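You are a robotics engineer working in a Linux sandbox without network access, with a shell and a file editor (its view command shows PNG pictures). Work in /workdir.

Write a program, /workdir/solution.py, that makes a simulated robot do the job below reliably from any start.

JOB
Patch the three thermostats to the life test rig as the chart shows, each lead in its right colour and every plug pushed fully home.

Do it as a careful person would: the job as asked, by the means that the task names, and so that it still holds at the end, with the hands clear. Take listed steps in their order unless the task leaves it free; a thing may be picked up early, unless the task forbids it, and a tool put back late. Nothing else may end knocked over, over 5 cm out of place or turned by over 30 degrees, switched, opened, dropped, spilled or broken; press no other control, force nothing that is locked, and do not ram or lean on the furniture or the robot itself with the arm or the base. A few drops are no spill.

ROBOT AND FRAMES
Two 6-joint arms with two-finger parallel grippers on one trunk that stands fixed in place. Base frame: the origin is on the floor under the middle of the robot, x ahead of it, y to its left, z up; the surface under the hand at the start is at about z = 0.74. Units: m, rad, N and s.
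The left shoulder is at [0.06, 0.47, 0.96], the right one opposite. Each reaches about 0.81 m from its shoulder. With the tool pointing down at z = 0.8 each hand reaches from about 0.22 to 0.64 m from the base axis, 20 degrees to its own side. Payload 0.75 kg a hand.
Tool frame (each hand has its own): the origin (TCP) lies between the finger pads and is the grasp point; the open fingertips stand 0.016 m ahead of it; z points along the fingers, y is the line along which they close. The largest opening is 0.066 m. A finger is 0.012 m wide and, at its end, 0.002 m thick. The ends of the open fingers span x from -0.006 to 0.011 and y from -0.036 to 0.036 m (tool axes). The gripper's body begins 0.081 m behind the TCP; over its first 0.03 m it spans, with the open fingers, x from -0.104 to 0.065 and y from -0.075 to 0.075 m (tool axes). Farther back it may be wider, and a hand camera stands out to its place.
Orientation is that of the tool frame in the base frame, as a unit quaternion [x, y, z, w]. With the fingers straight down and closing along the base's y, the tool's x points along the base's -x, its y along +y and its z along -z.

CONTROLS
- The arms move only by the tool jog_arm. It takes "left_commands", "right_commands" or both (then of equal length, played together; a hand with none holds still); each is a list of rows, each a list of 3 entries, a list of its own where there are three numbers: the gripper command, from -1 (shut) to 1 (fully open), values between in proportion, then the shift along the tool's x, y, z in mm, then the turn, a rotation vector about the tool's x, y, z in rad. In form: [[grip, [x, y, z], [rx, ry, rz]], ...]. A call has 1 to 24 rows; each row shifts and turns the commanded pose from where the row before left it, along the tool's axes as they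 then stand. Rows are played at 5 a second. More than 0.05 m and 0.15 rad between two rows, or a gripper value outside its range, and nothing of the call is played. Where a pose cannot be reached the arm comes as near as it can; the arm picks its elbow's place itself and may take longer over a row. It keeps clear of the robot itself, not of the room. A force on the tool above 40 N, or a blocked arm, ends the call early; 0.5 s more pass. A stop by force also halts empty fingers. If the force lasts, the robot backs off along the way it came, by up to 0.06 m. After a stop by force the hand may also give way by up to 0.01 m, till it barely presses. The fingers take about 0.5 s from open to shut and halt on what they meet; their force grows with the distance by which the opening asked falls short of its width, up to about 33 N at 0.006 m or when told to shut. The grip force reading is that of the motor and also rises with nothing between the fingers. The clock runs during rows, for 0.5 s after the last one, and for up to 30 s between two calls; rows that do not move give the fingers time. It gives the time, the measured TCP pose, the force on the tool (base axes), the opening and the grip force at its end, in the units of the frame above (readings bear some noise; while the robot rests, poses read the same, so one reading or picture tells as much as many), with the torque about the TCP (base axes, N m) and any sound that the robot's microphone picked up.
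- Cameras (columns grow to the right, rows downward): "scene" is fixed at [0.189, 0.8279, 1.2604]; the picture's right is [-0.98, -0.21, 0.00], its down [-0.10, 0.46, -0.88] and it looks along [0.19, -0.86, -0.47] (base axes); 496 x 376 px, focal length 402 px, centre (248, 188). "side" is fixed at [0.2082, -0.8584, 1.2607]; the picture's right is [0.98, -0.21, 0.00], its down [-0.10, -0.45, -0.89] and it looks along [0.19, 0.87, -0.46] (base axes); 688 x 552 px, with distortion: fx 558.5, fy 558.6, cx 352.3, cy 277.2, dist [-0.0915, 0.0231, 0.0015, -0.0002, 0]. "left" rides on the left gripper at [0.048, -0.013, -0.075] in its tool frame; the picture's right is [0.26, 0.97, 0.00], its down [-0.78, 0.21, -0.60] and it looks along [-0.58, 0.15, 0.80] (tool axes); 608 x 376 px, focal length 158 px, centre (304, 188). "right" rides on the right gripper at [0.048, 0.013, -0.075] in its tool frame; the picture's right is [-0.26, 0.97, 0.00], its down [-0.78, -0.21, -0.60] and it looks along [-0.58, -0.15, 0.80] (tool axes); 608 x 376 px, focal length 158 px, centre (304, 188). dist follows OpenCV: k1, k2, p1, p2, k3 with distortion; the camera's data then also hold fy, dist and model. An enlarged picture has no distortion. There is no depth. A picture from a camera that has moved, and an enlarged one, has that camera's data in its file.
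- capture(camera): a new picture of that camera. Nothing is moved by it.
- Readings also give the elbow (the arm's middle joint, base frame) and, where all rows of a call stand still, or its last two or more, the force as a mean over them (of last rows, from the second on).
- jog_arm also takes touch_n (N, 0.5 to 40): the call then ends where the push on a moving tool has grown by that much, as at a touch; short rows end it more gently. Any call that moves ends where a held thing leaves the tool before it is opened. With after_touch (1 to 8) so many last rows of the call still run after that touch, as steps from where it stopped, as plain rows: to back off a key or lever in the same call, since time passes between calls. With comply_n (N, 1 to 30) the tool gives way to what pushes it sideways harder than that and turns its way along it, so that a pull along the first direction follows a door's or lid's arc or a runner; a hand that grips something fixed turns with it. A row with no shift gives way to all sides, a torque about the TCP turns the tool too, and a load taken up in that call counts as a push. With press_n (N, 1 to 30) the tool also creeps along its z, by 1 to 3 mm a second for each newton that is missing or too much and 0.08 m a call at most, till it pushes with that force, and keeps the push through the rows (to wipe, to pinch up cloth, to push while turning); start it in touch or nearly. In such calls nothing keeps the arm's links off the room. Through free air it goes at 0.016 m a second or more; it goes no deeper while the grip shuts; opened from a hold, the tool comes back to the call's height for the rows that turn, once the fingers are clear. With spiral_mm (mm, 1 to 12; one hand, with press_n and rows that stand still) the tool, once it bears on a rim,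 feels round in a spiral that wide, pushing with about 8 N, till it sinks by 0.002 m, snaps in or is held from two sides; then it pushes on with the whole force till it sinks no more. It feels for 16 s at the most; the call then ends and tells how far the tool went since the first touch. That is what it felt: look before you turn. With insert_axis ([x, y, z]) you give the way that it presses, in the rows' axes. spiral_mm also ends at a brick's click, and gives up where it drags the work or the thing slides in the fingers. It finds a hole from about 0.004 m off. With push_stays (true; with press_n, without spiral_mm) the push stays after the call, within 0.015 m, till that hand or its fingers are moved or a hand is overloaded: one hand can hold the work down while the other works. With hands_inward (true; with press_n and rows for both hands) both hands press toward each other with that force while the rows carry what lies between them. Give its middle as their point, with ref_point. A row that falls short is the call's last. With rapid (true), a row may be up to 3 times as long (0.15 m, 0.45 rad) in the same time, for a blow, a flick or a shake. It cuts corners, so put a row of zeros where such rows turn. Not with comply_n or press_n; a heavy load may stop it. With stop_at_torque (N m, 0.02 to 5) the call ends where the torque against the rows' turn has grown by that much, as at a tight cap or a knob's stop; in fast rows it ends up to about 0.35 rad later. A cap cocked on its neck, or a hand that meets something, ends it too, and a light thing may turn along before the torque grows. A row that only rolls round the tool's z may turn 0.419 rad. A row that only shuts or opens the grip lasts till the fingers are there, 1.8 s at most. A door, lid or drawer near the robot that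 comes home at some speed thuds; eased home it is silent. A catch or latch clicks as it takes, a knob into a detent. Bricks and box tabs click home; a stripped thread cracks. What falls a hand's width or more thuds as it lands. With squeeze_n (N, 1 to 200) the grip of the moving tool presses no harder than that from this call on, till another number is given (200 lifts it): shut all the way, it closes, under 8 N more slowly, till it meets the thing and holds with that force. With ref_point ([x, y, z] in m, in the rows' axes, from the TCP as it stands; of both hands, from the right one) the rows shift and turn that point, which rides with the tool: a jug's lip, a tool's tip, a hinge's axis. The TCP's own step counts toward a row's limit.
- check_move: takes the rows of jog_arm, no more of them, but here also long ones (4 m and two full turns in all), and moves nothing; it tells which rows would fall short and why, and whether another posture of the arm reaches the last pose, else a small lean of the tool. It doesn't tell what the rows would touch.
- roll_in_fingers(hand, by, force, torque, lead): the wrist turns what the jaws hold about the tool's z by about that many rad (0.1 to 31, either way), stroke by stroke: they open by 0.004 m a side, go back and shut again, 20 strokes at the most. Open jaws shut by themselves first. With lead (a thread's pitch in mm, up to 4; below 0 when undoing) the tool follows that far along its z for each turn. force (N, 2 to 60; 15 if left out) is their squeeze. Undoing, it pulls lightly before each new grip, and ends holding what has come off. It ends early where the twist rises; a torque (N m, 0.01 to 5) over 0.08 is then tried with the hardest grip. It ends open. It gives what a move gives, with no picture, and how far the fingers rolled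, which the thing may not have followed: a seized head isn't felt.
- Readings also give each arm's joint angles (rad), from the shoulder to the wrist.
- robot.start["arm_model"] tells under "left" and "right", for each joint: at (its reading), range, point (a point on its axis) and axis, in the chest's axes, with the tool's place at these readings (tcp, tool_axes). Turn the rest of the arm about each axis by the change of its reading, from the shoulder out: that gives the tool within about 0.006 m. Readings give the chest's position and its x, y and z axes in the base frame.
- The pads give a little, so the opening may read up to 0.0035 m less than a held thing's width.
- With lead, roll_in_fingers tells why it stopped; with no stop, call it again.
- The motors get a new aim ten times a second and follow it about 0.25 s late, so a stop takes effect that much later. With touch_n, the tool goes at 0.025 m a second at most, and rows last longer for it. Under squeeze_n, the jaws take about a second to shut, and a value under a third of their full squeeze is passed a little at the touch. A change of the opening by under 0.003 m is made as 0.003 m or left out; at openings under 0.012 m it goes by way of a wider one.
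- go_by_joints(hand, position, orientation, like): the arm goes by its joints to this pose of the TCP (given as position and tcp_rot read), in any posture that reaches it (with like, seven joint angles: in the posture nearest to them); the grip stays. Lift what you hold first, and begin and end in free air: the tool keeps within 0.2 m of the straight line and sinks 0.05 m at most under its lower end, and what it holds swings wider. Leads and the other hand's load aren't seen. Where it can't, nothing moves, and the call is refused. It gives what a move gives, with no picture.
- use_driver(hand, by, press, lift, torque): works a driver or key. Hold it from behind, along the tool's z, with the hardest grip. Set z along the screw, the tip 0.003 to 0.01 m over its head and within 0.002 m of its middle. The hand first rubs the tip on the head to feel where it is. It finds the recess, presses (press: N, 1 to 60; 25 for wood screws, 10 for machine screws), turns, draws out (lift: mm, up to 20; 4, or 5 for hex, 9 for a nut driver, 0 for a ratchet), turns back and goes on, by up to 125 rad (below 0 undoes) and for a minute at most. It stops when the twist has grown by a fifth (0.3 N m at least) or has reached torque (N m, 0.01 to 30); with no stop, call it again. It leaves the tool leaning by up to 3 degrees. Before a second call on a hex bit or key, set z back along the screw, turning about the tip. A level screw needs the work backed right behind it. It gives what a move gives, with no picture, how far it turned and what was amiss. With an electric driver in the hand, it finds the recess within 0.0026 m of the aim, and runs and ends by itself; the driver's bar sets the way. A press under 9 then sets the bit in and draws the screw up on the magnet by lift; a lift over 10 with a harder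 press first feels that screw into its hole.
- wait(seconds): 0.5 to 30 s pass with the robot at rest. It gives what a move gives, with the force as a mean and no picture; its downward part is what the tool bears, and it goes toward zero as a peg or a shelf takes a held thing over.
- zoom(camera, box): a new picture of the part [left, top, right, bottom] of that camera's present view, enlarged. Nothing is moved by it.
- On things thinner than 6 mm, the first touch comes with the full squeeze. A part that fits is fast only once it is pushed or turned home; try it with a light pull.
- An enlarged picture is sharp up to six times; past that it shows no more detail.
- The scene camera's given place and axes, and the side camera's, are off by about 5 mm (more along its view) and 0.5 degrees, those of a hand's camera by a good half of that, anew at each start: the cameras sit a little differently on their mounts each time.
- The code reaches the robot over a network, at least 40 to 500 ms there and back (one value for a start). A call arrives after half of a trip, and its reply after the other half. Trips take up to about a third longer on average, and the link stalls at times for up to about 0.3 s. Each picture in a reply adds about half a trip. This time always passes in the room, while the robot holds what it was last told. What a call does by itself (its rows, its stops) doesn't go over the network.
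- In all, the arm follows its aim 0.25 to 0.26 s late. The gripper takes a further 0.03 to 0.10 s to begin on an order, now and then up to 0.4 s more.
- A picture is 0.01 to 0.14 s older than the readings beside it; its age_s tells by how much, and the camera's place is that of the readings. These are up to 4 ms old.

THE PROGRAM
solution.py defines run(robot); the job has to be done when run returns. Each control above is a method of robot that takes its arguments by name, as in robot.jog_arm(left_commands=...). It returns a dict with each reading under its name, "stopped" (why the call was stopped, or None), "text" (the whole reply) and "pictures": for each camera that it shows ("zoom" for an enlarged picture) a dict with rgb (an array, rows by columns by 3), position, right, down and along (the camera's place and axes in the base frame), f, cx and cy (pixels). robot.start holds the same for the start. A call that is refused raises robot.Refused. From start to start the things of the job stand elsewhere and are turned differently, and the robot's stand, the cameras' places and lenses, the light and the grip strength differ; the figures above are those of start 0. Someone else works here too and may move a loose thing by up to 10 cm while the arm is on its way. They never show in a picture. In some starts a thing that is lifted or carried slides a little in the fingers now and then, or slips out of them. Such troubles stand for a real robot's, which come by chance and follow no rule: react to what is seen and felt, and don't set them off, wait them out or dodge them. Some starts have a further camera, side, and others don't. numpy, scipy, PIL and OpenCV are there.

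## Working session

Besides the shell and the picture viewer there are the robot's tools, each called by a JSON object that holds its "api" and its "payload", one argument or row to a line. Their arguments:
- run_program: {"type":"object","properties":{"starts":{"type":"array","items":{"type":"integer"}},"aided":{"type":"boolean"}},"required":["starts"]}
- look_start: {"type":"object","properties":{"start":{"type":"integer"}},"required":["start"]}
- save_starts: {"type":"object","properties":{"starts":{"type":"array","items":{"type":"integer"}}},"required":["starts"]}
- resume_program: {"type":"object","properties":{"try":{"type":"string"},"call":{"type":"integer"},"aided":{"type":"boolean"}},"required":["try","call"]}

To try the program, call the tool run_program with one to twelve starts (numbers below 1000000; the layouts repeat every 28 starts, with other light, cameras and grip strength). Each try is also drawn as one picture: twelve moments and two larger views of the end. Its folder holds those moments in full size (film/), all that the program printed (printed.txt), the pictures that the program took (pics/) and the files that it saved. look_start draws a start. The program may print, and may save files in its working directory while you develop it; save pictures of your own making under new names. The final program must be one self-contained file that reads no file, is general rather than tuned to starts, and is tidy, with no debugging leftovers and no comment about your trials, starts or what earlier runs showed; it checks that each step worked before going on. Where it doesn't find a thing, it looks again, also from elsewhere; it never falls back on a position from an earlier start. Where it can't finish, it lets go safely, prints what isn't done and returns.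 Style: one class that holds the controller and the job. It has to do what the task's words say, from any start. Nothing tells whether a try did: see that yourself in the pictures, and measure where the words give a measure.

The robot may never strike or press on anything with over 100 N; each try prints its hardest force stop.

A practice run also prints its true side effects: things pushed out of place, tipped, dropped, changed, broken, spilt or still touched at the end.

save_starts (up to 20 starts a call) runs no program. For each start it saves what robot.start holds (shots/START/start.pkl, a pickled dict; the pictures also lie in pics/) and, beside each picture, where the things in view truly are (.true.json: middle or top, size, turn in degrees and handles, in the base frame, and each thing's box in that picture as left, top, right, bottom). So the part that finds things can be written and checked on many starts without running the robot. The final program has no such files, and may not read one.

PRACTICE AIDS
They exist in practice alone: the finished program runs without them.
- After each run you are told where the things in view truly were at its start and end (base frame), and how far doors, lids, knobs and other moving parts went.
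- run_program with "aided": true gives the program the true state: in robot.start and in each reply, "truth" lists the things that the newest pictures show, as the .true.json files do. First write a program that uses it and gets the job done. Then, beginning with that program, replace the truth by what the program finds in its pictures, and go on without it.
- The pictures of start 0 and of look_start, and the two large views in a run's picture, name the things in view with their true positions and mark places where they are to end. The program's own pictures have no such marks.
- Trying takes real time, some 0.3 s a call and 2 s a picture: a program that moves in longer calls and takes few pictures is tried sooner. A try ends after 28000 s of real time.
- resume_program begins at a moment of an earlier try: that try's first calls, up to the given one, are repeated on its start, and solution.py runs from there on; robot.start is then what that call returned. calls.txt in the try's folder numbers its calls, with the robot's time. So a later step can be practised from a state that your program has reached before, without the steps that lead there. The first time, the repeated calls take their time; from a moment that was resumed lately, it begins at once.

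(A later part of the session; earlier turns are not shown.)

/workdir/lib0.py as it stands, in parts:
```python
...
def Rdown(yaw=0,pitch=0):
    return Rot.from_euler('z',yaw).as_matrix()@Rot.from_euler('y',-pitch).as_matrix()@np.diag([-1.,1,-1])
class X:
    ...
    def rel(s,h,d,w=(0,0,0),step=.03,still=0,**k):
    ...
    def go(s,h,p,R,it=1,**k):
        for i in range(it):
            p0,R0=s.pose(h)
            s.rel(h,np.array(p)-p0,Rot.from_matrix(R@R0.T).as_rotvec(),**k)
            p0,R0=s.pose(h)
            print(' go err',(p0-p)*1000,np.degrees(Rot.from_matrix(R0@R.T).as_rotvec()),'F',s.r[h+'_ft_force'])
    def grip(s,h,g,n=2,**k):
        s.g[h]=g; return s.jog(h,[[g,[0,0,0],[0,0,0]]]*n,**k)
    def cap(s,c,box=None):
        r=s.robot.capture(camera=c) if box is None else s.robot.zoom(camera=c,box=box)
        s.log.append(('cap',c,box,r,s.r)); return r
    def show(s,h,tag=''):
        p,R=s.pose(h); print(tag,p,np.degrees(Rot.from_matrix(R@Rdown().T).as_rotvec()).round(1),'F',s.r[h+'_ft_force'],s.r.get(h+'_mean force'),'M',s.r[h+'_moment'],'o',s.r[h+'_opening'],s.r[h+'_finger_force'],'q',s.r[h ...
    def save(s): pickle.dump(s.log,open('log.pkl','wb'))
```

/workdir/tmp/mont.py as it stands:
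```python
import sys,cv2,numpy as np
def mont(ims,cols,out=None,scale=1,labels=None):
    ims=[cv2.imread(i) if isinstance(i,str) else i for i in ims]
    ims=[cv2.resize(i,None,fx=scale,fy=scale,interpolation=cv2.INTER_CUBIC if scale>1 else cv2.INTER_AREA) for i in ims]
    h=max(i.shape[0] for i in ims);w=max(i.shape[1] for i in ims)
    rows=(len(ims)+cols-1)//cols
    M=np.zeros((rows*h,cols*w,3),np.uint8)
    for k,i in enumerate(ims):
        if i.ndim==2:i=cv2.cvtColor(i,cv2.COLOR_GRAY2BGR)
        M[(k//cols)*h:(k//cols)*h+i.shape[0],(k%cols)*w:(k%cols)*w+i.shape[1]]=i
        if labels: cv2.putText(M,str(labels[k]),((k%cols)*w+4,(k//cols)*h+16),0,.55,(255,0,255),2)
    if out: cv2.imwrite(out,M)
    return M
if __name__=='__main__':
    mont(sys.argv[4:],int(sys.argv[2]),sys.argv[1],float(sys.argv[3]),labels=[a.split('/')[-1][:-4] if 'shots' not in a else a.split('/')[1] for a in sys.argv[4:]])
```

{"api": "run_program", "payload": {
  "starts": [0],
  "aided": true
}}

```text
start 0: the program ran to its end; ended at 40 s after 51 calls; force stops 0; side effects: none; picture: runs/004_start0/film.png
truly, at the start (base frame, m): red test lead middle [0.367, 0.401, 0.743]; red test plug middle [0.465, 0.383, 0.746], turned -111.0 degrees; red test plug middle [0.452, 0.348, 0.746], turned -111.0 degrees; blue test lead middle [0.304, 0.297, 0.743]; blue test plug middle [0.402, 0.276, 0.746], turned -113.0 degrees; blue test plug middle [0.387, 0.241, 0.746], turned -113.0 degrees; yellow test lead middle [0.381, 0.224, 0.743]; yellow test plug middle [0.478, 0.238, 0.746], turned -123.0 degrees; yellow test plug middle [0.457, 0.206, 0.746], turned -123.0 degrees; red test lead middle [0.358, 0.03, 0.743]; red test plug middle [0.456, 0.009,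 0.746], turned -113.0 degrees; red test plug middle [0.441, -0.026, 0.746], turned -113.0 degrees; blue test lead middle [0.306, -0.079, 0.743]; blue test plug middle [0.406, -0.068, 0.746], turned -95.0 degrees; blue test plug middle [0.403, -0.106, 0.746], turned -95.0 degrees; yellow test lead middle [0.368, 0.139, 0.743]
truly, at the end (base frame, m): red test lead middle [0.367, 0.401, 0.743]; red test plug middle [0.465, 0.383, 0.746], turned -111.0 degrees; red test plug middle [0.452, 0.348, 0.746], turned -111.0 degrees; blue test lead middle [0.304, 0.297, 0.743]; blue test plug middle [0.402, 0.276, 0.746], turned -113.0 degrees; blue test plug middle [0.387, 0.241, 0.746], turned -113.0 degrees; yellow test lead middle [0.381, 0.224, 0.743]; yellow test plug middle [0.478, 0.238, 0.746], turned -123.0 degrees; yellow test plug middle [0.457, 0.206, 0.746], turned -123.0 degrees; red test lead middle [0.358, 0.03, 0.743]; red test plug middle [0.456, 0.009, 0.746], turned -113.0 degrees; red test plug middle [0.441, -0.026, 0.746], turned -113.0 degrees; blue test lead middle [0.306, -0.079, 0.743]; blue test plug middle [0.406, -0.068, 0.746], turned -95.0 degrees; blue test plug middle [0.403, -0.106, 0.746], turned -95.0 degrees; yellow test lead middle [0.368, 0.139, 0.743]
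 0.1 q [0.297, 0.347, 0.0, 1.799, 0.002, 1.021, -0.077]
[0, 0, 1] [0.4468 0.3518 0.8594] [  0.1   1.6 -21.3] F [-0.2, 1.1, -5.1] None M [-0.12, -0.1, -0.04] o 0.066 0.1 q [0.297, 0.347, 0.0, 1.796, 0.002, 1.026, -0.077]
[0, 0, 1] [0.447  0.3515 0.8615] [  0.1   1.6 -21.3] F [0.0, 0.8, -4.6] None M [-0.08, -0.09, -0.08] o 0.066 0.0 q [0.297, 0.344, 0.0, 1.794, 0.002, 1.031, -0.077]
[0, 0, 1] [0.447  0.3515 0.8638] [  0.1   1.5 -21.3] F [1.1, 0.9, -5.4] None M [-0.05, -0.09, -0.06] o 0.066 0.1 q [0.297, 0.339, 0.0, 1.792, 0.002, 1.037, -0.077]
[0, 0, 1] [0.4462 0.3517 0.8651] [  0.1   1.6 -21.3] F [0.5, -0.3, -5.4] None M [-0.13, -0.09, -0.07] o 0.066 0.1 q [0.297, 0.335, 0.0, 1.792, 0.002, 1.042, -0.077]
[0, 0, -1] [0.4466 0.3515 0.8655] [  0.1   1.5 -21.3] F [-0.5, 1.0, -3.9] None M [-0.01, 0.1, -0.12] o 0.066 0.1 q [0.297, 0.335, 0.0, 1.791, 0.002, 1.042, -0.077]
[0, 0, -1] [0.4482 0.351  0.866 ] [  0.1   1.  -21.3] F [-0.9, 1.4, -1.5] None M [-0.02, 0.14, -0.05] o 0.066 0.1 q [0.297, 0.335, 0.0, 1.791, 0.002, 1.035, -0.077]
[0, 0, -1] [0.4488 0.3507 0.8659] [  0.1   0.9 -21.3] F [-1.6, 0.4, -1.4] None M [0.0, 0.12, -0.02] o 0.066 0.0 q [0.297, 0.335, 0.0, 1.791, 0.002, 1.033, -0.077]
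[0, 0, -1] [0.4502 0.3504 0.8657] [  0.    0.6 -21.3] F [-0.5, -0.2, 0.4] None M [0.0, 0.12, -0.11] o 0.066 0.1 q [0.297, 0.335, 0.0, 1.791, 0.002, 1.025, -0.077]
[0, 0, -1] [0.4513 0.3499 0.8662] [ -0.1   0.2 -21.3] F [-1.3, 1.3, 2.5] None M [-0.02, 0.12, -0.01] o 0.066 0.1 q [0.297, 0.335, 0.0, 1.791, 0.002, 1.019, -0.077]
[0, 0, -1] [0.452  0.3498 0.865 ] [  0.    0.  -21.3] F [-1.3, 1.1, 2.1] None M [0.01, 0.11, -0.02] o 0.066 0.0 q [0.297, 0.337, 0.0, 1.791, 0.002, 1.014, -0.077]
 [0.4519 0.3495 0.8648] [ -0.1   0.  -21.3] F [-1.3, -0.3, 2.4] [-1.77, 0.6, 2.57] M [0.09, -0.05, 0.0] o 0.0328 0.1 q [0.297, 0.339, 0.0, 1.791, 0.002, 1.014, -0.077]
 go err [1.9 1.  2. ] [ 0.1127 -0.0209 -0.2041] F [1.3, -1.1, 3.4]
 go err [ 1.   1.2 -0.6] [-0.0418 -0.2255  0.134 ] F [1.9, 0.6, 3.4]
 [0.4524 0.3489 0.8046] [ -0.1  -0.1 -20.8] F [2.4, 0.3, 3.2] [2.18, -0.05, 2.88] M [0.08, 0.14, -0.08] o 0.0 26.2 q [0.298, 0.456, 0.0, 1.841, 0.002, 0.843, -0.066]
 [0.4513 0.3484 0.8042] [  0.1   0.  -20.7] F [-1.0, 0.4, 1.6] [0.75, 0.69, 2.35] M [-0.12, -0.09, -0.11] o 0.016 0.1 q [0.302, 0.456, 0.0, 1.841, -0.002, 0.845, -0.059]
 [0.451  0.3482 0.804 ] [  0.    0.  -20.7] F [0.8, -0.5, 2.5] [0.72, 0.56, 2.39] M [0.08, 0.07, -0.1] o 0.0328 0.1 q [0.302, 0.456, 0.0, 1.841, 0.0, 0.845, -0.059]
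```

```bash
cd /workdir; ls runs/004_start0 runs/004_start0/pics | head -30; head -42 runs/004_start0/printed.txt | cut -c1-220; python3 tmp/mont.py tmp/a.png 3 .9 $(ls runs/004_start0/pics/*.png | grep -v 000_)
```

```text
runs/004_start0:
calls.txt
film
film.png
log.pkl
pics
printed.txt
solution.py

runs/004_start0/pics:
000_left.json
000_left.png
000_right.json
000_right.png
000_scene.json
000_scene.png
000_side.json
000_side.png
003_left.json
003_left.png
047_left.json
047_left.png
050_left.json
050_left.png
052_left.json
052_left.png
053_zoom.json
053_zoom.png
055_left.json
055_left.png
/workdir/runs/004_start0 True
[{'name': 'red test lead', 'centre': [0.367, 0.401, 0.743], 'corners': [[0.317, 0.436, 0.742], [0.307, 0.412, 0.742], [0.428, 0.357, 0.746], [0.442, 0.392, 0.746]], 'top_z': 0.746}, {'name': 'red test plug', 'centre': [0
 go err [ 1.2 -2.9  4. ] [-0.6258 -0.2335  0.2674] F [1.1, -0.6, 3.2]
 go err [-0.1 -1.8 -0.2] [-0.3588 -0.05   -0.3167] F [1.6, -2.4, 3.2]
[1, 0, 0] [0.4515 0.347  0.8634] [ -0.2   0.1 -21.3] F [-5.0, 1.2, 1.8] None M [-0.08, -0.08, 0.19] o 0.066 0.1 q [0.302, 0.342, 0.0, 1.789, 0.007, 1.014, -0.075]
[1, 0, 0] [0.4521 0.3471 0.8625] [ -0.3   0.5 -21.3] F [-9.1, 0.9, 0.2] None M [-0.07, -0.06, 0.12] o 0.066 0.1 q [0.302, 0.347, 0.0, 1.784, 0.007, 1.019, -0.075]
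[1, 0, 0] [0.4538 0.3467 0.8628] [ -0.3   0.5 -21.3] F [-9.2, 2.2, 0.2] None M [-0.1, -0.07, 0.17] o 0.066 0.1 q [0.3, 0.353, 0.0, 1.777, 0.007, 1.021, -0.075]
[1, 0, 0] [0.456  0.3469 0.862 ] [ -0.3   0.5 -21.3] F [-10.1, 1.6, 0.4] None M [-0.08, -0.07, 0.13] o 0.066 0.2 q [0.298, 0.36, 0.0, 1.766, 0.007, 1.025, -0.077]
[1, 0, 0] [0.458 0.347 0.862] [ -0.3   0.5 -21.3] F [-9.1, 2.9, 0.9] None M [-0.11, -0.06, 0.17] o 0.066 0.0 q [0.297, 0.365, 0.0, 1.758, 0.007, 1.028, -0.079]
[1, 0, 0] [0.4601 0.3471 0.8624] [ -0.3   0.5 -21.3] F [-8.8, 1.2, 0.2] None M [-0.11, -0.14, 0.16] o 0.066 0.1 q [0.295, 0.37, 0.0, 1.749, 0.007, 1.031, -0.08]
[-1, 0, 0] [0.4605 0.347  0.8626] [ -0.2   0.3 -21.3] F [2.2, -1.0, 0.7] None M [-0.05, 0.11, 0.08] o 0.066 0.1 q [0.295, 0.37, 0.0, 1.747, 0.007, 1.031, -0.08]
[-1, 0, 0] [0.4596 0.3472 0.8613] [ -0.3   0.5 -21.3] F [6.7, -2.6, 0.9] None M [-0.04, 0.16, 0.05] o 0.066 0.1 q [0.295, 0.37, 0.0, 1.751, 0.007, 1.028, -0.08]
[-1, 0, 0] [0.4573 0.3483 0.8592] [ -0.1   0.8 -21.3] F [7.4, -2.3, -1.5] None M [-0.02, 0.19, 0.03] o 0.066 0.1 q [0.295, 0.37, 0.0, 1.761, 0.005, 1.025, -0.08]
[-1, 0, 0] [0.455  0.3495 0.8576] [  0.    1.  -21.4] F [10.2, -2.9, -3.3] None M [0.0, 0.11, -0.06] o 0.066 0.0 q [0.295, 0.368, 0.0, 1.768, 0.002, 1.023, -0.079]
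[-1, 0, 0] [0.4532 0.3501 0.8574] [  0.    1.  -21.3] F [9.9, -2.0, -1.7] None M [-0.05, 0.11, -0.05] o 0.066 0.1 q [0.295, 0.363, 0.0, 1.778, 0.002, 1.018, -0.079]
[-1, 0, 0] [0.4511 0.3505 0.8575] [  0.    1.  -21.3] F [10.5, -2.1, -1.6] None M [-0.03, 0.1, -0.1] o 0.066 0.0 q [0.295, 0.358, 0.0, 1.787, 0.002, 1.014, -0.077]
[0, 1, 0] [0.4506 0.3505 0.8573] [  0.    1.  -21.3] F [10.2, -2.9, -2.6] None M [0.0, 0.13, -0.01] o 0.066 0.0 q [0.295, 0.356, 0.0, 1.789, 0.002, 1.014, -0.077]
[0, 1, 0] [0.45   0.3509 0.8573] [  0.    1.  -21.3] F [8.0, -2.9, -3.0] None M [0.0, 0.17, 0.1] o 0.066 0.1 q [0.295, 0.354, 0.0, 1.792, 0.002, 1.012, -0.077]
[0, 1, 0] [0.45   0.3523 0.8576] [  0.    1.  -21.3] F [8.4, -4.4, -3.0] None M [-0.03, 0.15, 0.18] o 0.066 0.1 q [0.291, 0.353, 0.0, 1.796, 0.002, 1.011, -0.08]
[0, 1, 0] [0.4509 0.3545 0.8576] [  0.    0.8 -21.3] F [9.3, -3.3, -2.0] None M [0.01, 0.14, 0.15] o 0.066 0.0 q [0.286, 0.353, 0.0, 1.796, 0.002, 1.009, -0.086]
[0, 1, 0] [0.4508 0.3564 0.8572] [  0.    0.9 -21.3] F [9.4, -4.3, -3.8] None M [-0.02, 0.06, 0.18] o 0.066 0.0 q [0.283, 0.351, 0.0, 1.799, 0.002, 1.007, -0.091]
[0, 1, 0] [0.4513 0.3583 0.8577] [  0.    0.8 -21.3] F [8.7, -4.1, -3.5] None M [-0.03, 0.02, 0.12] o 0.066 0.0 q [0.278, 0.349, 0.0, 1.799, 0.002, 1.007, -0.096]
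[0, -1, 0] [0.4504 0.3591 0.857 ] [  0.    0.9 -21.3] F [6.7, -2.2, -3.4] None M [-0.04, 0.0, 0.02] o 0.066 0.1 q [0.276, 0.349, 0.0, 1.803, 0.002, 1.007, -0.098]
[0, -1, 0] [0.4504 0.3591 0.8571] [  0.    0.9 -21.3] F [2.6, 0.0, -2.8] None M [-0.08, -0.07, -0.07] o 0.066 0.1 q [0.276, 0.349, 0.0, 1.803, 0.002, 1.007, -0.098]
[0, -1, 0] [0.4499 0.3573 0.8573] [  0.    0.9 -21.3] F [3.3, 0.4, -2.6] None M [-0.08, -0.07, -0.08] o 0.066 0.0 q [0.281, 0.349, 0.0, 1.803, 0.002, 1.007, -0.093]
[0, -1, 0] [0.4494 0.3561 0.8574] [  0.    1.  -21.2] F [1.1, 0.7, -3.2] None M [-0.04, -0.07, -0.07] o 0.066 0.1 q [0.284, 0.349, 0.0, 1.803, 0.002, 1.009, -0.089]
[0, -1, 0] [0.4487 0.3536 0.8576] [  0.    1.  -21.3] F [-0.4, 1.0, -3.4] None M [-0.06, -0.1, -0.12] o 0.066 0.0 q [0.29, 0.349, 0.0, 1.803, 0.002, 1.011, -0.082]
[0, -1, 0] [0.4478 0.3522 0.8578] [  0.    1.2 -21.3] F [-3.0, 1.8, -2.9] None M [-0.06, -0.07, -0.04] o 0.066 0.1 q [0.295, 0.347, 0.0, 1.801, 0.002, 1.012, -0.079]
[0, 0, 1] [0.4474 0.3516 0.858 ] [  0.    1.3 -21.3] F [-2.1, 1.1, -3.0] None M [-0.09, -0.07, -0.08] o 0.066 0.1 q [0.297, 0.347, 0.0, 1.801, 0.002, 1.014, -0.077]
[0, 0, 1] [0.4467 0.3517 0.8583] [  0.1   1.5 -21.3] F [-0.2, 0.9, -4.9] None M [-0.08, -0.1, -0.04] o 0.066 0.1 q [0.297, 0.347, 0.0, 1.799, 0.002, 1.021, -0.077]
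[0, 0, 1] [0.4468 0.3518 0.8594] [  0.1   1.6 -21.3] F [-0.2, 1.1, -5.1] None M [-0.12, -0.1, -0.04] o 0.066 0.1 q [0.297, 0.347, 0.0, 1.796, 0.002, 1.026, -0.077]
[0, 0, 1] [0.447  0.3515 0.8615] [  0.1   1.6 -21.3] F [0.0, 0.8, -4.6] None M [-0.08, -0.09, -0.08] o 0.066 0.0 q [0.297, 0.344, 0.0, 1.794, 0.002, 1.031, -0.077]
[0, 0, 1] [0.447  0.3515 0.8638] [  0.1   1.5 -21.3] F [1.1, 0.9, -5.4] None M [-0.05, -0.09, -0.06] o 0.066 0.1 q [0.297, 0.339, 0.0, 1.792, 0.002, 1.037, -0.077]
[0, 0, 1] [0.4462 0.3517 0.8651] [  0.1   1.6 -21.3] F [0.5, -0.3, -5.4] None M [-0.13, -0.09, -0.07] o 0.066 0.1 q [0.297, 0.335, 0.0, 1.792, 0.002, 1.042, -0.077]
[0, 0, -1] [0.4466 0.3515 0.8655] [  0.1   1.5 -21.3] F [-0.5, 1.0, -3.9] None M [-0.01, 0.1, -0.12] o 0.066 0.1 q [0.297, 0.335, 0.0, 1.791, 0.002, 1.042, -0.077]
[0, 0, -1] [0.4482 0.351  0.866 ] [  0.1   1.  -21.3] F [-0.9, 1.4, -1.5] None M [-0.02, 0.14, -0.05] o 0.066 0.1 q [0.297, 0.335, 0.0, 1.791, 0.002, 1.035, -0.077]
[0, 0, -1] [0.4488 0.3507 0.8659] [  0.1   0.9 -21.3] F [-1.6, 0.4, -1.4] None M [0.0, 0.12, -0.02] o 0.066 0.0 q [0.297, 0.335, 0.0, 1.791, 0.002, 1.033, -0.077]
[0, 0, -1] [0.4502 0.3504 0.8657] [  0.    0.6 -21.3] F [-0.5, -0.2, 0.4] None M [0.0, 0.12, -0.11] o 0.066 0.1 q [0.297, 0.335, 0.0, 1.791, 0.002, 1.025, -0.077]
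[0, 0, -1] [0.4513 0.3499 0.8662] [ -0.1   0.2 -21.3] F [-1.3, 1.3, 2.5] None M [-0.02, 0.12, -0.01] o 0.066 0.1 q [0.297, 0.335, 0.0, 1.791, 0.002, 1.019, -0.077]
[0, 0, -1] [0.452  0.3498 0.865 ] [  0.    0.  -21.3] F [-1.3, 1.1, 2.1] None M [0.01, 0.11, -0.02] o 0.066 0.0 q [0.297, 0.337, 0.0, 1.791, 0.002, 1.014, -0.077]
 [0.4519 0.3495 0.8648] [ -0.1   0.  -21.3] F [-1.3, -0.3, 2.4] [-1.77, 0.6, 2.57] M [0.09, -0.05, 0.0] o 0.0328 0.1 q [0.297, 0.339, 0.0, 1.791, 0.002, 1.014, -0.077]
 go err [1.9 1.  2. ] [ 0.1127 -0.0209 -0.2041] F [1.3, -1.1, 3.4]
```

View /workdir/tmp/a.png

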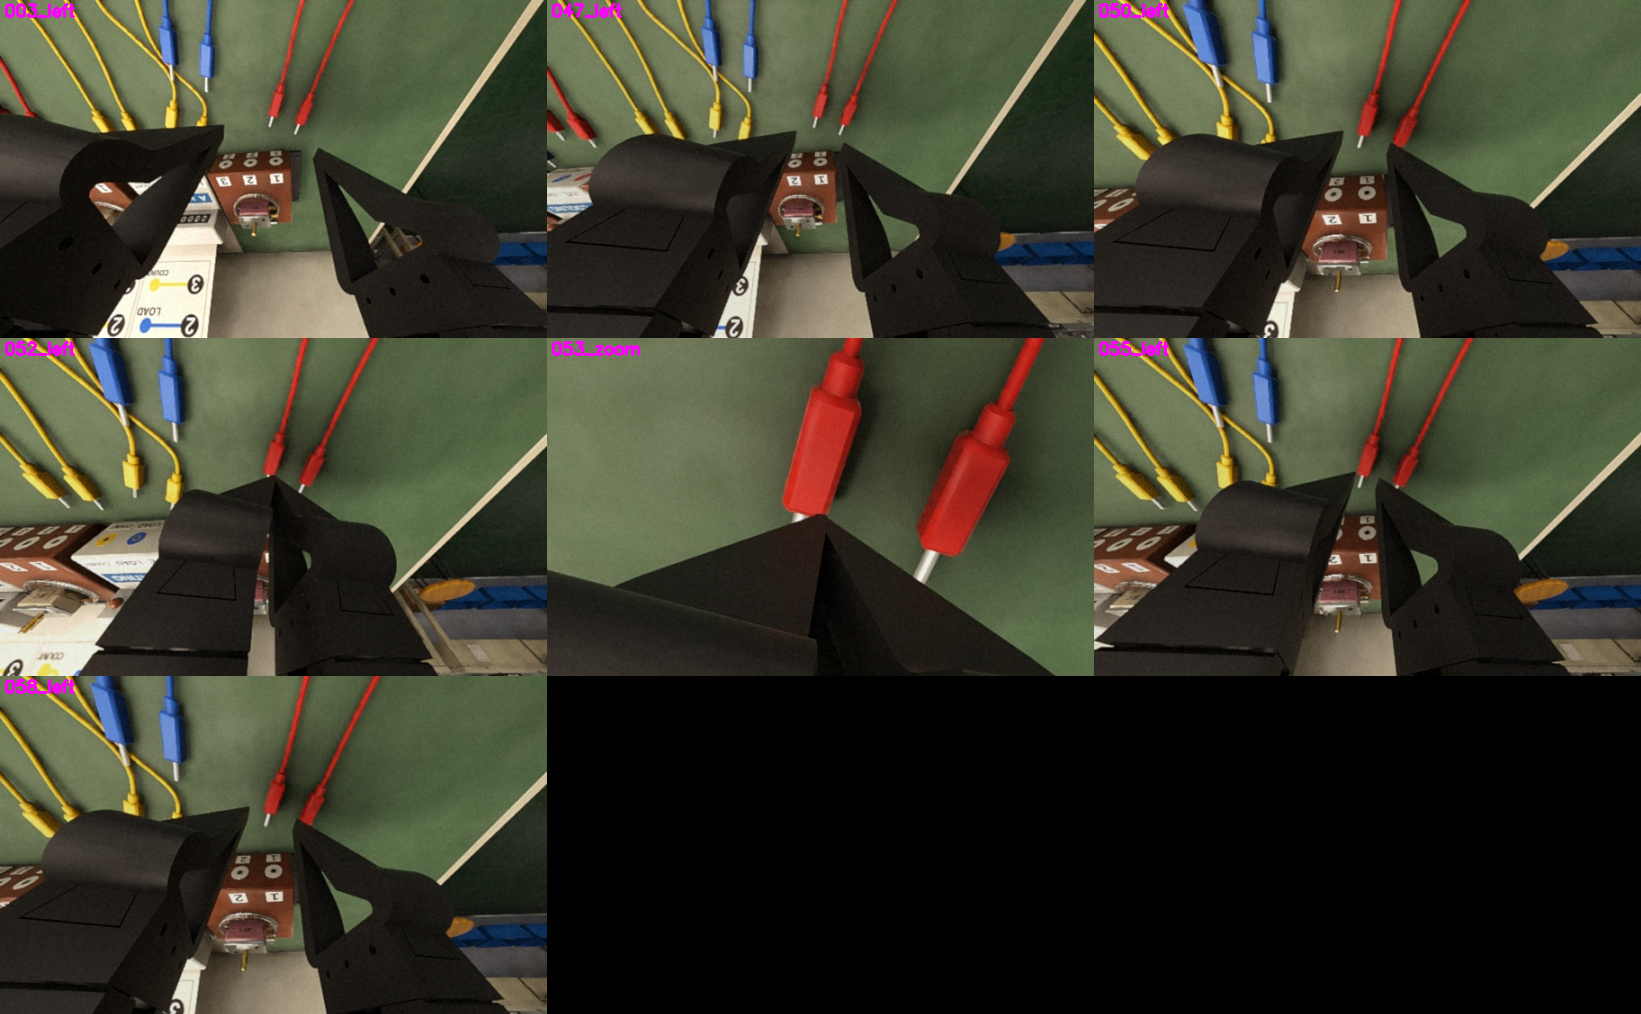

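```bash
cd /workdir; cat > e.py <<'E'
def run(robot):
    x=X(robot); t0=time.time()
    for h,ys in (('left',(0.28,0.18,0.03)),('right',(-0.25,-0.12))):
        for y in ys:
            x.go(h,[0.40,y,0.86],Rdown(np.radians(-10),np.radians(45))); x.cap(h)
            x.cap(h,[204,20,404,140]);x.cap(h,[54,20,254,140]);x.cap(h,[354,40,554,160])
        x.go(h,[0.33,0.3 if h=='left' else -0.3,0.95],Rdown(0,0))
    print(time.time()-t0)
    h='left'
    yaw=np.radians(-21); R=Rdown(yaw)
    c=np.array([0.452,0.348,0.746]); a=np.array([np.cos(yaw),np.sin(yaw),0])
    x.grip(h,-.1)
    x.go(h,c-a*.006+[0,0,.04],R,it=2); x.cap(h,[214,70,374,170])
    x.rel(h,[0,0,-.04],touch_n=6); x.show(h); x.cap(h,[214,70,374,170]); x.cap('scene',[120,270,200,340])
    x.rel(h,[0,0,.001]); x.grip(h,-1); x.show(h); x.cap(h,[214,70,374,170])
    x.rel(h,[0,0,.04]); x.show(h); x.cap(h);x.cap(h,[214,100,374,200]); r=x.cap('scene',[110,240,210,340])
    print([t for t in r['truth'] if 'red' in t['name']])
    x.save()
E
cat lib0.py e.py > solution.py
```

```text
(no output)
```

{"api": "run_program", "payload": {
  "starts": [0],
  "aided": true
}}

```text
start 0: the program ran to its end; ended at 28 s after 41 calls; force stops 0; side effects: lt red plug0b is still touched; picture: runs/005_start0/film.png
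truly, at the start (base frame, m): red test lead middle [0.367, 0.401, 0.743]; red test plug middle [0.465, 0.383, 0.746], turned -111.0 degrees; red test plug middle [0.452, 0.348, 0.746], turned -111.0 degrees; blue test lead middle [0.304, 0.297, 0.743]; blue test plug middle [0.402, 0.276, 0.746], turned -113.0 degrees; blue test plug middle [0.387, 0.241, 0.746], turned -113.0 degrees; yellow test lead middle [0.381, 0.224, 0.743]; yellow test plug middle [0.478, 0.238, 0.746], turned -123.0 degrees; yellow test plug middle [0.457, 0.206, 0.746], turned -123.0 degrees; red test lead middle [0.358, 0.03, 0.743]; red test plug middle [0.456, 0.009, 0.746], turned -113.0 degrees; red test plug middle [0.441, -0.026, 0.746], turned -113.0 degrees; blue test lead middle [0.306, -0.079, 0.743]; blue test plug middle [0.406, -0.068, 0.746], turned -95.0 degrees; blue test plug middle [0.403, -0.106, 0.746], turned -95.0 degrees; yellow test lead middle [0.368, 0.139, 0.743]
truly, at the end (base frame, m): red test lead middle [0.366, 0.4, 0.753]; red test plug middle [0.465, 0.383, 0.746], turned -111.0 degrees; red test plug middle [0.448, 0.349, 0.779], turned -109.0 degrees; blue test lead middle [0.304, 0.297, 0.743]; blue test plug middle [0.402, 0.276, 0.746], turned -113.0 degrees; blue test plug middle [0.387, 0.241, 0.746], turned -113.0 degrees; yellow test lead middle [0.381, 0.224, 0.743]; yellow test plug middle [0.478, 0.238, 0.746], turned -123.0 degrees; yellow test plug middle [0.457, 0.206, 0.746], turned -123.0 degrees; red test lead middle [0.358, 0.03, 0.743]; red test plug middle [0.456, 0.009, 0.746], turned -113.0 degrees; red test plug middle [0.441, -0.026, 0.746], turned -113.0 degrees; blue test lead middle [0.306, -0.079, 0.743]; blue test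 plug middle [0.406, -0.068, 0.746], turned -95.0 degrees; blue test plug middle [0.403, -0.106, 0.746], turned -95.0 degrees; yellow test lead middle [0.368, 0.139, 0.743]
 go err [ 1.3 -4.4  4.3] [-0.9161 -0.1242  0.1899] F [0.7, -0.8, 3.5]
 go err [-1.6  6.8 -3.5] [ 0.6738 -0.0508 -0.0318] F [-3.5, 6.4, 0.9]
 go err [ 1.9  0.6 -1.8] [ 0.6207 -0.1525  0.0775] F [-3.7, 10.0, 1.7]
 go err [ 0.7 -4.6 -4.1] [-0.573   0.2292 -0.2292] F [5.7, -4.7, -0.7]
 go err [1.5 2.8 4.9] [ 0.9102 -0.0715 -0.3045] F [0.9, 1.5, 3.1]
 go err [-0.7 -7.2 -5.3] [-0.8635 -0.0226  0.0806] F [-3.9, -8.6, 0.7]
 go err [ 0.   5.3 -4.6] [0.     0.4584 0.3438] F [1.8, 3.1, -3.3]
18.69123411178589
 go err [-3.6985 -1.4502  4.    ] [-0.2045  0.1545  0.0212] F [-6.4, 1.1, 3.0]
 go err [ 0.7015 -0.3502 -0.6   ] [-0.4715 -0.0291 -0.2041] F [-8.6, 1.4, 2.7]
STOP stopped in row 2 (left hand): the force on the tool changed by as much as was asked; the commanded pose now lies on the row's line, as far along as the tool got
 [0.4487 0.35   0.7563] [ -0.5  -0.1 -21.1] F [-3.4, 1.0, 1.3] None M [0.05, -0.11, 0.02] o 0.03 0.0 q [0.297, 0.56, 0.0, 1.868, 0.01, 0.712, -0.082]
 [0.4479 0.3508 0.7561] [ -0.2   0.1 -21.4] F [-2.8, 1.9, -0.2] [-3.83, 0.86, 0.24] M [-0.02, 0.12, -0.04] o 0.0108 33.0 q [0.297, 0.56, 0.0, 1.868, 0.005, 0.717, -0.082]
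 [0.4452 0.3517 0.7893] [ -0.1   0.9 -21.4] F [-1.5, 0.3, -5.9] None M [-0.1, -0.06, -0.04] o 0.0108 32.9 q [0.297, 0.48, 0.0, 1.864, 0.005, 0.815, -0.082]
[{'name': 'red test lead', 'centre': [0.366, 0.4, 0.753], 'corners': [[0.317, 0.434, 0.742], [0.307, 0.41, 0.745], [0.425, 0.357, 0.78], [0.442, 0.392, 0.746]], 'top_z': 0.78}, {'name': 'red test plug', 'centre': [0.465, 0.383, 0.746], 'size': [0.012, 0.012, 0.054], 'yaw': -111.0, 'tilt': 90, 'foot_top_z': [0.74, 0.752]}, {'name': 'red test plug', 'centre': [0.448, 0.349, 0.779], 'size': [0.012, 0.012, 0.054], 'yaw': -109.0, 'tilt': 89, 'foot_top_z': [0.773, 0.786]}, {'name': 'red test lead', 'centre': [0.358, 0.03, 0.743], 'corners': [[0.31, 0.067, 0.742], [0.298, 0.043, 0.742], [0.418, -0.016, 0.746], [0.433, 0.019, 0.746]], 'top_z': 0.746}, {'name': 'red test plug', 'centre': [0.456, 0.009, 0.746], 'size': [0.012, 0.012, 0.054], 'yaw': -113.0, 'tilt': 90, 'foot_top_z': [0.74, 0.752]}, {'name': 'red test plug', 'centre': [0.441, -0.026, 0.746], 'size': [0.012, 0.012, 0.054], 'yaw': -113.0, 'tilt': 90, 'foot_top_z': [0.74, 0.752]}]
```

```bash
cd /workdir; P=($(ls runs/005_start0/pics/*.png | grep -v 000_)); python3 tmp/mont.py tmp/a.png 4 .7 ${P[@]:0:8}; python3 tmp/mont.py tmp/b.png 3 .9 ${P[@]:20:9}
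```

```text
(no output)
```

View /workdir/tmp/a.png

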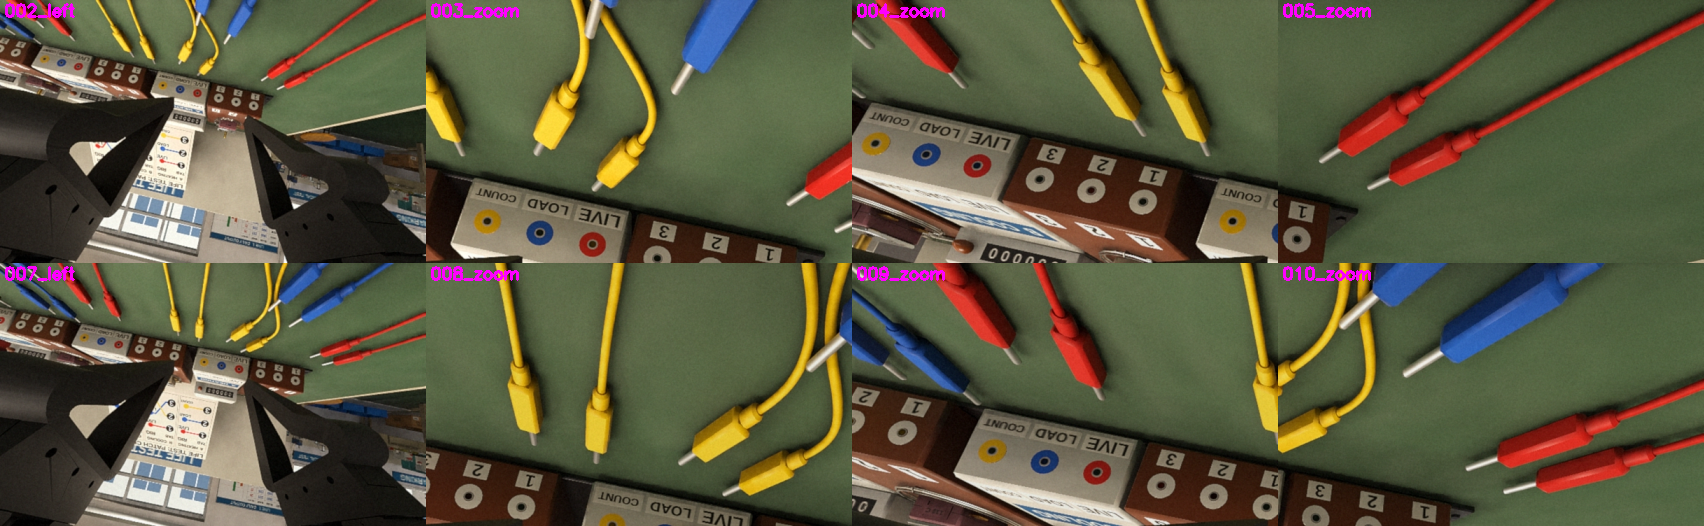

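View /workdir/tmp/b.png

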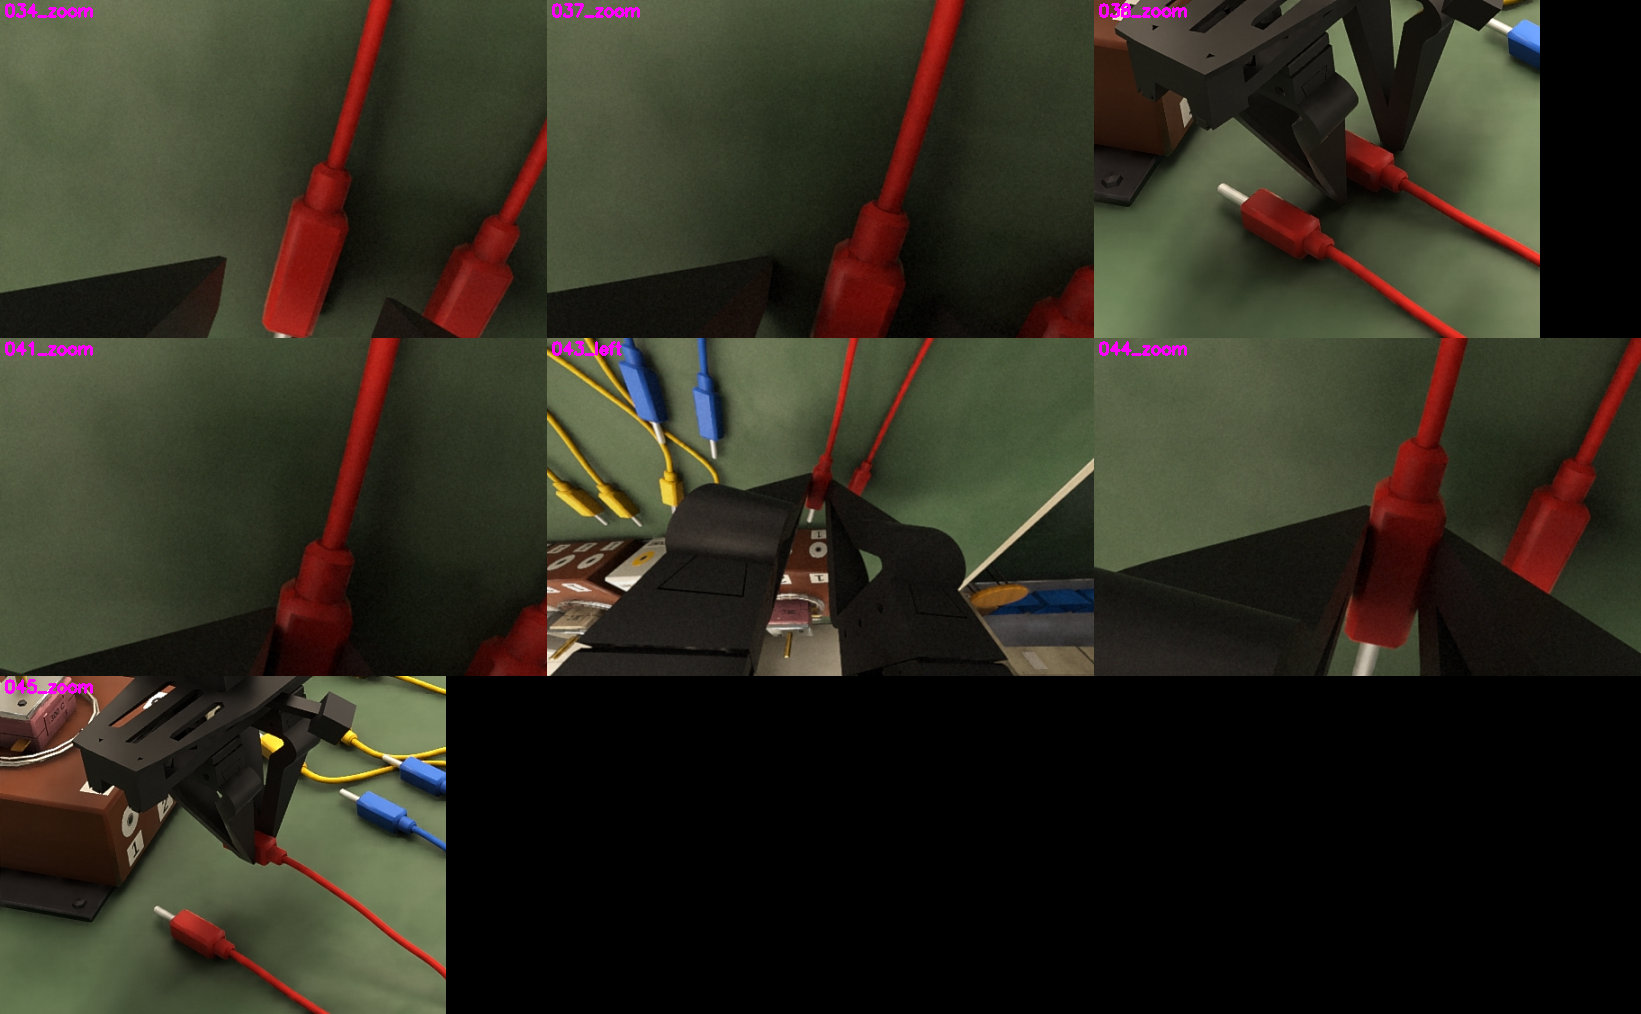

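```bash
cd /workdir; cat > tmp/rings.py <<'E'
import cv2,numpy as np,pickle,sys
sys.path.insert(0,'tmp')
from mont import mont
def rings(rgb):
    im=cv2.GaussianBlur(rgb,(0,0),.7).astype(np.float32)
    r,g,b=im[...,0],im[...,1],im[...,2]; s=im.sum(2)+10
    masks={'red':(r/s>.56)&(r>90),'blue':(b/s>.42),'yellow':(b/s<.16)&(g/s>.33),'white':(im.min(2)>70)&(im.min(2)/im.max(2)>.6)}
    out=[]
    for k,m in masks.items():
        cs,hi=cv2.findContours(m.astype(np.uint8),cv2.RETR_CCOMP,cv2.CHAIN_APPROX_NONE)
        for c,h in zip(cs,hi[0] if len(cs) else []):
            if h[3]>=0 or h[2]<0 or len(c)<40: continue
            e=cv2.fitEllipse(c); A=np.pi*e[1][0]*e[1][1]/4
            if abs(cv2.contourArea(c)/A-1)>.02: continue
            M=np.zeros(m.shape,np.uint8); cv2.ellipse(M,e,1,1)
            d=cv2.distanceTransform(1-M,2,3)[c[:,0,1],c[:,0,0]]
            if d.max()>2: continue
            out.append((k,e))
    return out
if __name__=='__main__':
    L=pickle.load(open('runs/005_start0/log.pkl','rb')); ims=[]
    for l in L:
        if l[0]=='cap' and l[2] is not None:
            p=l[3]['pictures']['zoom']; rs=rings(p['rgb'])
            if rs:
                print(l[1],l[2],p['position'],[(k,np.round(e[0],1).tolist(),np.round(e[1],1).tolist()) for k,e in rs])
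E
python3 tmp/rings.py; python3 - <<'E'
import cv2
a=cv2.imread('/workdir/runs/005_start0/pics/003_zoom.png')[260:376,40:400]
cv2.imwrite('/workdir/tmp/a.png',cv2.resize(a,None,fx=3.5,fy=3.5,interpolation=cv2.INTER_CUBIC))
E
```

```text
left [204, 20, 404, 140] [0.3143 0.2796 0.8822] [('red', [237.5, 348.8], [33.1, 35.8]), ('blue', [162.2, 332.4], [32.8, 36.1]), ('yellow', [87.4, 316.0], [33.1, 37.3]), ('white', [162.0, 332.4], [13.8, 14.7])]
left [54, 20, 254, 140] [0.3143 0.2796 0.8822] [('red', [178.6, 236.6], [29.6, 38.3]), ('blue', [106.0, 220.7], [29.3, 38.9]), ('yellow', [543.5, 316.0], [33.2, 37.2]), ('yellow', [33.9, 204.9], [28.9, 39.8]), ('white', [415.2, 288.3], [33.7, 39.1]), ('white', [341.3, 272.2], [33.1, 39.7]), ('white', [267.9, 256.2], [32.7, 39.8])]
left [354, 40, 554, 160] [0.3143 0.2796 0.8822] [('white', [26.5, 341.6], [35.1, 38.3])]
left [204, 20, 404, 140] [0.3114 0.1898 0.8755] [('white', [135.8, 348.4], [34.6, 38.5]), ('white', [60.5, 333.3], [34.8, 39.0])]
left [54, 20, 254, 140] [0.3114 0.1898 0.8755] [('red', [349.7, 298.9], [31.2, 37.8]), ('blue', [274.9, 283.5], [30.6, 38.8]), ('yellow', [200.2, 268.2], [30.8, 39.5]), ('white', [516.5, 333.3], [34.7, 38.9]), ('white', [441.3, 317.9], [34.0, 39.4]), ('white', [71.4, 242.1], [31.7, 41.9])]
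left [204, 20, 404, 140] [0.3149 0.0334 0.8767] [('red', [225.6, 351.7], [33.5, 36.6]), ('blue', [149.0, 335.9], [33.6, 36.8]), ('yellow', [72.6, 320.2], [33.3, 37.4]), ('white', [149.0, 335.8], [13.7, 14.6])]
left [54, 20, 254, 140] [0.3149 0.0333 0.8767] [('red', [154.9, 242.8], [30.4, 39.4]), ('blue', [80.0, 227.4], [29.6, 39.9]), ('yellow', [528.6, 320.1], [33.3, 37.4]), ('white', [397.5, 293.3], [34.6, 40.0]), ('white', [321.9, 277.5], [33.8, 40.7]), ('white', [246.5, 262.0], [33.5, 40.9]), ('white', [79.9, 227.3], [13.1, 17.0])]
right [204, 20, 404, 140] [ 0.319  -0.2194  0.8836] [('white', [381.0, 336.3], [36.6, 41.9]), ('white', [461.5, 302.8], [38.6, 45.7]), ('white', [551.2, 265.5], [41.1, 51.2])]
right [354, 40, 554, 160] [ 0.319  -0.2194  0.8836] [('blue', [400.5, 77.7], [45.0, 69.2]), ('yellow', [276.2, 129.3], [43.0, 60.9]), ('white', [285.2, 287.0], [16.8, 21.0]), ('white', [312.7, 277.9], [17.3, 21.2]), ('white', [341.1, 268.7], [17.8, 21.5]), ('white', [370.9, 258.9], [18.3, 21.8]), ('white', [400.9, 249.0], [18.1, 22.3]), ('white', [432.1, 238.9], [18.9, 22.5]), ('white', [95.3, 204.9], [40.6, 50.9]), ('white', [400.1, 77.7], [18.8, 27.9])]
right [204, 20, 404, 140] [ 0.3167 -0.0986  0.8729] [('blue', [506.6, 313.9], [36.8, 45.0]), ('yellow', [421.6, 345.5], [35.0, 40.9]), ('white', [506.2, 313.9], [15.3, 18.5])]
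right [354, 40, 554, 160] [ 0.3167 -0.0986  0.8729] [('red', [145.5, 217.5], [39.4, 50.7]), ('blue', [50.4, 253.0], [36.7, 44.9]), ('yellow', [547.1, 67.1], [11.2, 20.4]), ('white', [50.0, 253.1], [15.6, 18.5]), ('white', [278.5, 168.3], [45.7, 62.0]), ('white', [403.5, 121.6], [48.5, 71.2]), ('white', [547.0, 68.1], [51.7, 82.6])]/workdir/tmp/rings.py:7: RuntimeWarning: invalid value encountered in divide
  masks={'red':(r/s>.56)&(r>90),'blue':(b/s>.42),'yellow':(b/s<.16)&(g/s>.33),'white':(im.min(2)>70)&(im.min(2)/im.max(2)>.6)}
```

View /workdir/tmp/a.png

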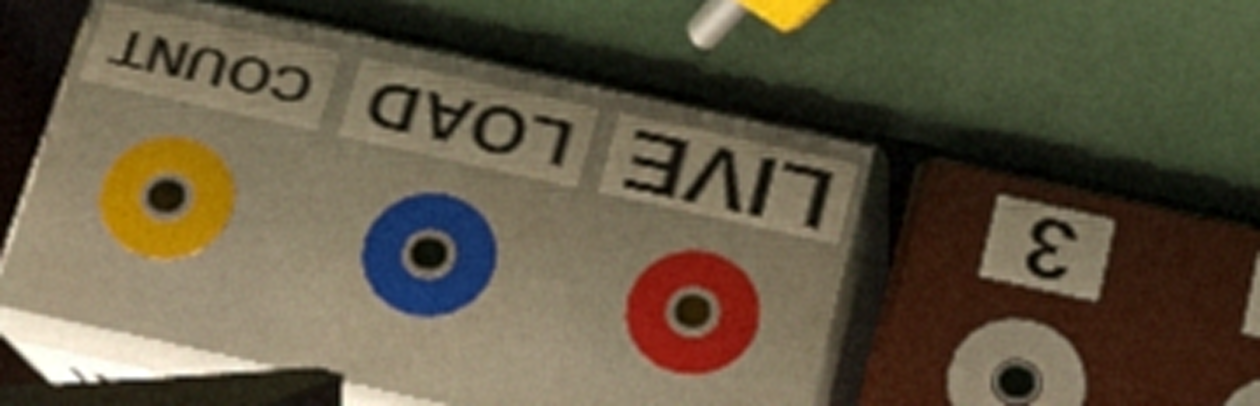

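```bash
cd /workdir; cat > tmp/tri.py <<'E'
import pickle,numpy as np,sys,cv2,json
sys.path.insert(0,'tmp')
from rings import rings
np.set_printoptions(precision=4,suppress=True,linewidth=200)
import warnings; warnings.simplefilter('ignore')
L=pickle.load(open('runs/005_start0/log.pkl','rb'))
def ray(p,u): 
    d=np.array(p['along'])+np.array(p['right'])*(u[0]+.5-p['cx'])/p['f']+np.array(p['down'])*(u[1]+.5-p['cy'])/p['f']; return d/np.linalg.norm(d)
obs=[]
for l in L:
    if l[0]=='cap' and l[2] is not None and l[1] in('left','right'):
        p=l[3]['pictures']['zoom']
        for k,e in rings(p['rgb']):
            if e[1][0]>27: obs.append((l[1],k,p['position'],ray(p,e[0])))
for f in ('001','002','003'):
    p=json.load(open(f'runs/003_start0/pics/{f}_zoom.json')); rgb=cv2.imread(f'runs/003_start0/pics/{f}_zoom.png')[...,::-1]
    for k,e in rings(rgb): obs.append(('side',k,np.array(p['position']),ray(p,e[0])))
for h,k,o,d in obs:
    P=o+d*(0.772-o[2])/d[2]; print(h,k,o,P)
E
python3 tmp/tri.py | sort -k1,1 -s | head -60
```

```text
left red [0.3143 0.2796 0.8822] [0.5375 0.2257 0.772 ]
left blue [0.3143 0.2796 0.8822] [0.5348 0.1882 0.772 ]
left yellow [0.3143 0.2796 0.8822] [0.5321 0.1515 0.772 ]
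left red [0.3143 0.2796 0.8822] [ 0.5195 -0.0205  0.772 ]
left blue [0.3143 0.2796 0.8822] [ 0.5171 -0.0533  0.772 ]
left yellow [0.3143 0.2796 0.8822] [0.5321 0.1514 0.772 ]
left yellow [0.3143 0.2796 0.8822] [ 0.5146 -0.0854  0.772 ]
left white [0.3143 0.2796 0.8822] [0.5277 0.0895 0.772 ]
left white [0.3143 0.2796 0.8822] [0.5252 0.0545 0.772 ]
left white [0.3143 0.2796 0.8822] [0.5226 0.0203 0.772 ]
left white [0.3143 0.2796 0.8822] [0.547  0.3518 0.772 ]
left white [0.3114 0.1898 0.8755] [0.5312 0.0925 0.772 ]
left white [0.3114 0.1898 0.8755] [0.5285 0.0563 0.772 ]
left red [0.3114 0.1898 0.8755] [ 0.5218 -0.0207  0.772 ]
left blue [0.3114 0.1898 0.8755] [ 0.5189 -0.0541  0.772 ]
left yellow [0.3114 0.1898 0.8755] [ 0.5162 -0.0868  0.772 ]
left white [0.3114 0.1898 0.8755] [0.5285 0.0563 0.772 ]
left white [0.3114 0.1898 0.8755] [0.5255 0.0211 0.772 ]
left white [0.3114 0.1898 0.8755] [ 0.5118 -0.142   0.772 ]
left red [0.3149 0.0334 0.8767] [ 0.527  -0.0193  0.772 ]
left blue [0.3149 0.0334 0.8767] [ 0.5239 -0.0552  0.772 ]
left yellow [0.3149 0.0334 0.8767] [ 0.5211 -0.0903  0.772 ]
left red [0.3149 0.0333 0.8767] [ 0.5075 -0.2515  0.772 ]
left blue [0.3149 0.0333 0.8767] [ 0.505 -0.282  0.772]
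left yellow [0.3149 0.0333 0.8767] [ 0.5211 -0.0903  0.772 ]
left white [0.3149 0.0333 0.8767] [ 0.5164 -0.149   0.772 ]
left white [0.3149 0.0333 0.8767] [ 0.5135 -0.1816  0.772 ]
left white [0.3149 0.0333 0.8767] [ 0.5109 -0.2138  0.772 ]
right white [ 0.319  -0.2194  0.8836] [ 0.5381 -0.2378  0.772 ]
right white [ 0.319  -0.2194  0.8836] [ 0.5346 -0.2003  0.772 ]
right white [ 0.319  -0.2194  0.8836] [ 0.5312 -0.164   0.772 ]
right blue [ 0.319  -0.2194  0.8836] [ 0.5225 -0.0707  0.772 ]
right yellow [ 0.319  -0.2194  0.8836] [ 0.5256 -0.104   0.772 ]
right white [ 0.319  -0.2194  0.8836] [ 0.5314 -0.1639  0.772 ]
right blue [ 0.3167 -0.0986  0.8729] [ 0.5302 -0.0672  0.772 ]
right yellow [ 0.3167 -0.0986  0.8729] [ 0.534  -0.1038  0.772 ]
right red [ 0.3167 -0.0986  0.8729] [ 0.5264 -0.0321  0.772 ]
right blue [ 0.3167 -0.0986  0.8729] [ 0.5301 -0.0673  0.772 ]
right white [ 0.3167 -0.0986  0.8729] [0.5223 0.0095 0.772 ]
right white [ 0.3167 -0.0986  0.8729] [0.5188 0.0421 0.772 ]
right white [ 0.3167 -0.0986  0.8729] [0.5154 0.0736 0.772 ]
side red [ 0.2082 -0.8584  1.2607] [ 0.5234 -0.2644  0.772 ]
side blue [ 0.2082 -0.8584  1.2607] [ 0.5233 -0.3007  0.772 ]
side yellow [ 0.2082 -0.8584  1.2607] [ 0.5231 -0.3371  0.772 ]
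side yellow [ 0.2082 -0.8584  1.2607] [ 0.5241 -0.0848  0.772 ]
side white [ 0.2082 -0.8584  1.2607] [ 0.5237 -0.2198  0.772 ]
side white [ 0.2082 -0.8584  1.2607] [ 0.6285 -0.2331  0.772 ]
side white [ 0.2082 -0.8584  1.2607] [ 0.6285 -0.2212  0.772 ]
side white [ 0.2082 -0.8584  1.2607] [ 0.6287 -0.2093  0.772 ]
side white [ 0.2082 -0.8584  1.2607] [ 0.5239 -0.1833  0.772 ]
side white [ 0.2082 -0.8584  1.2607] [ 0.5241 -0.147   0.772 ]
side red [ 0.2082 -0.8584  1.2607] [ 0.5234 -0.2644  0.772 ]
```

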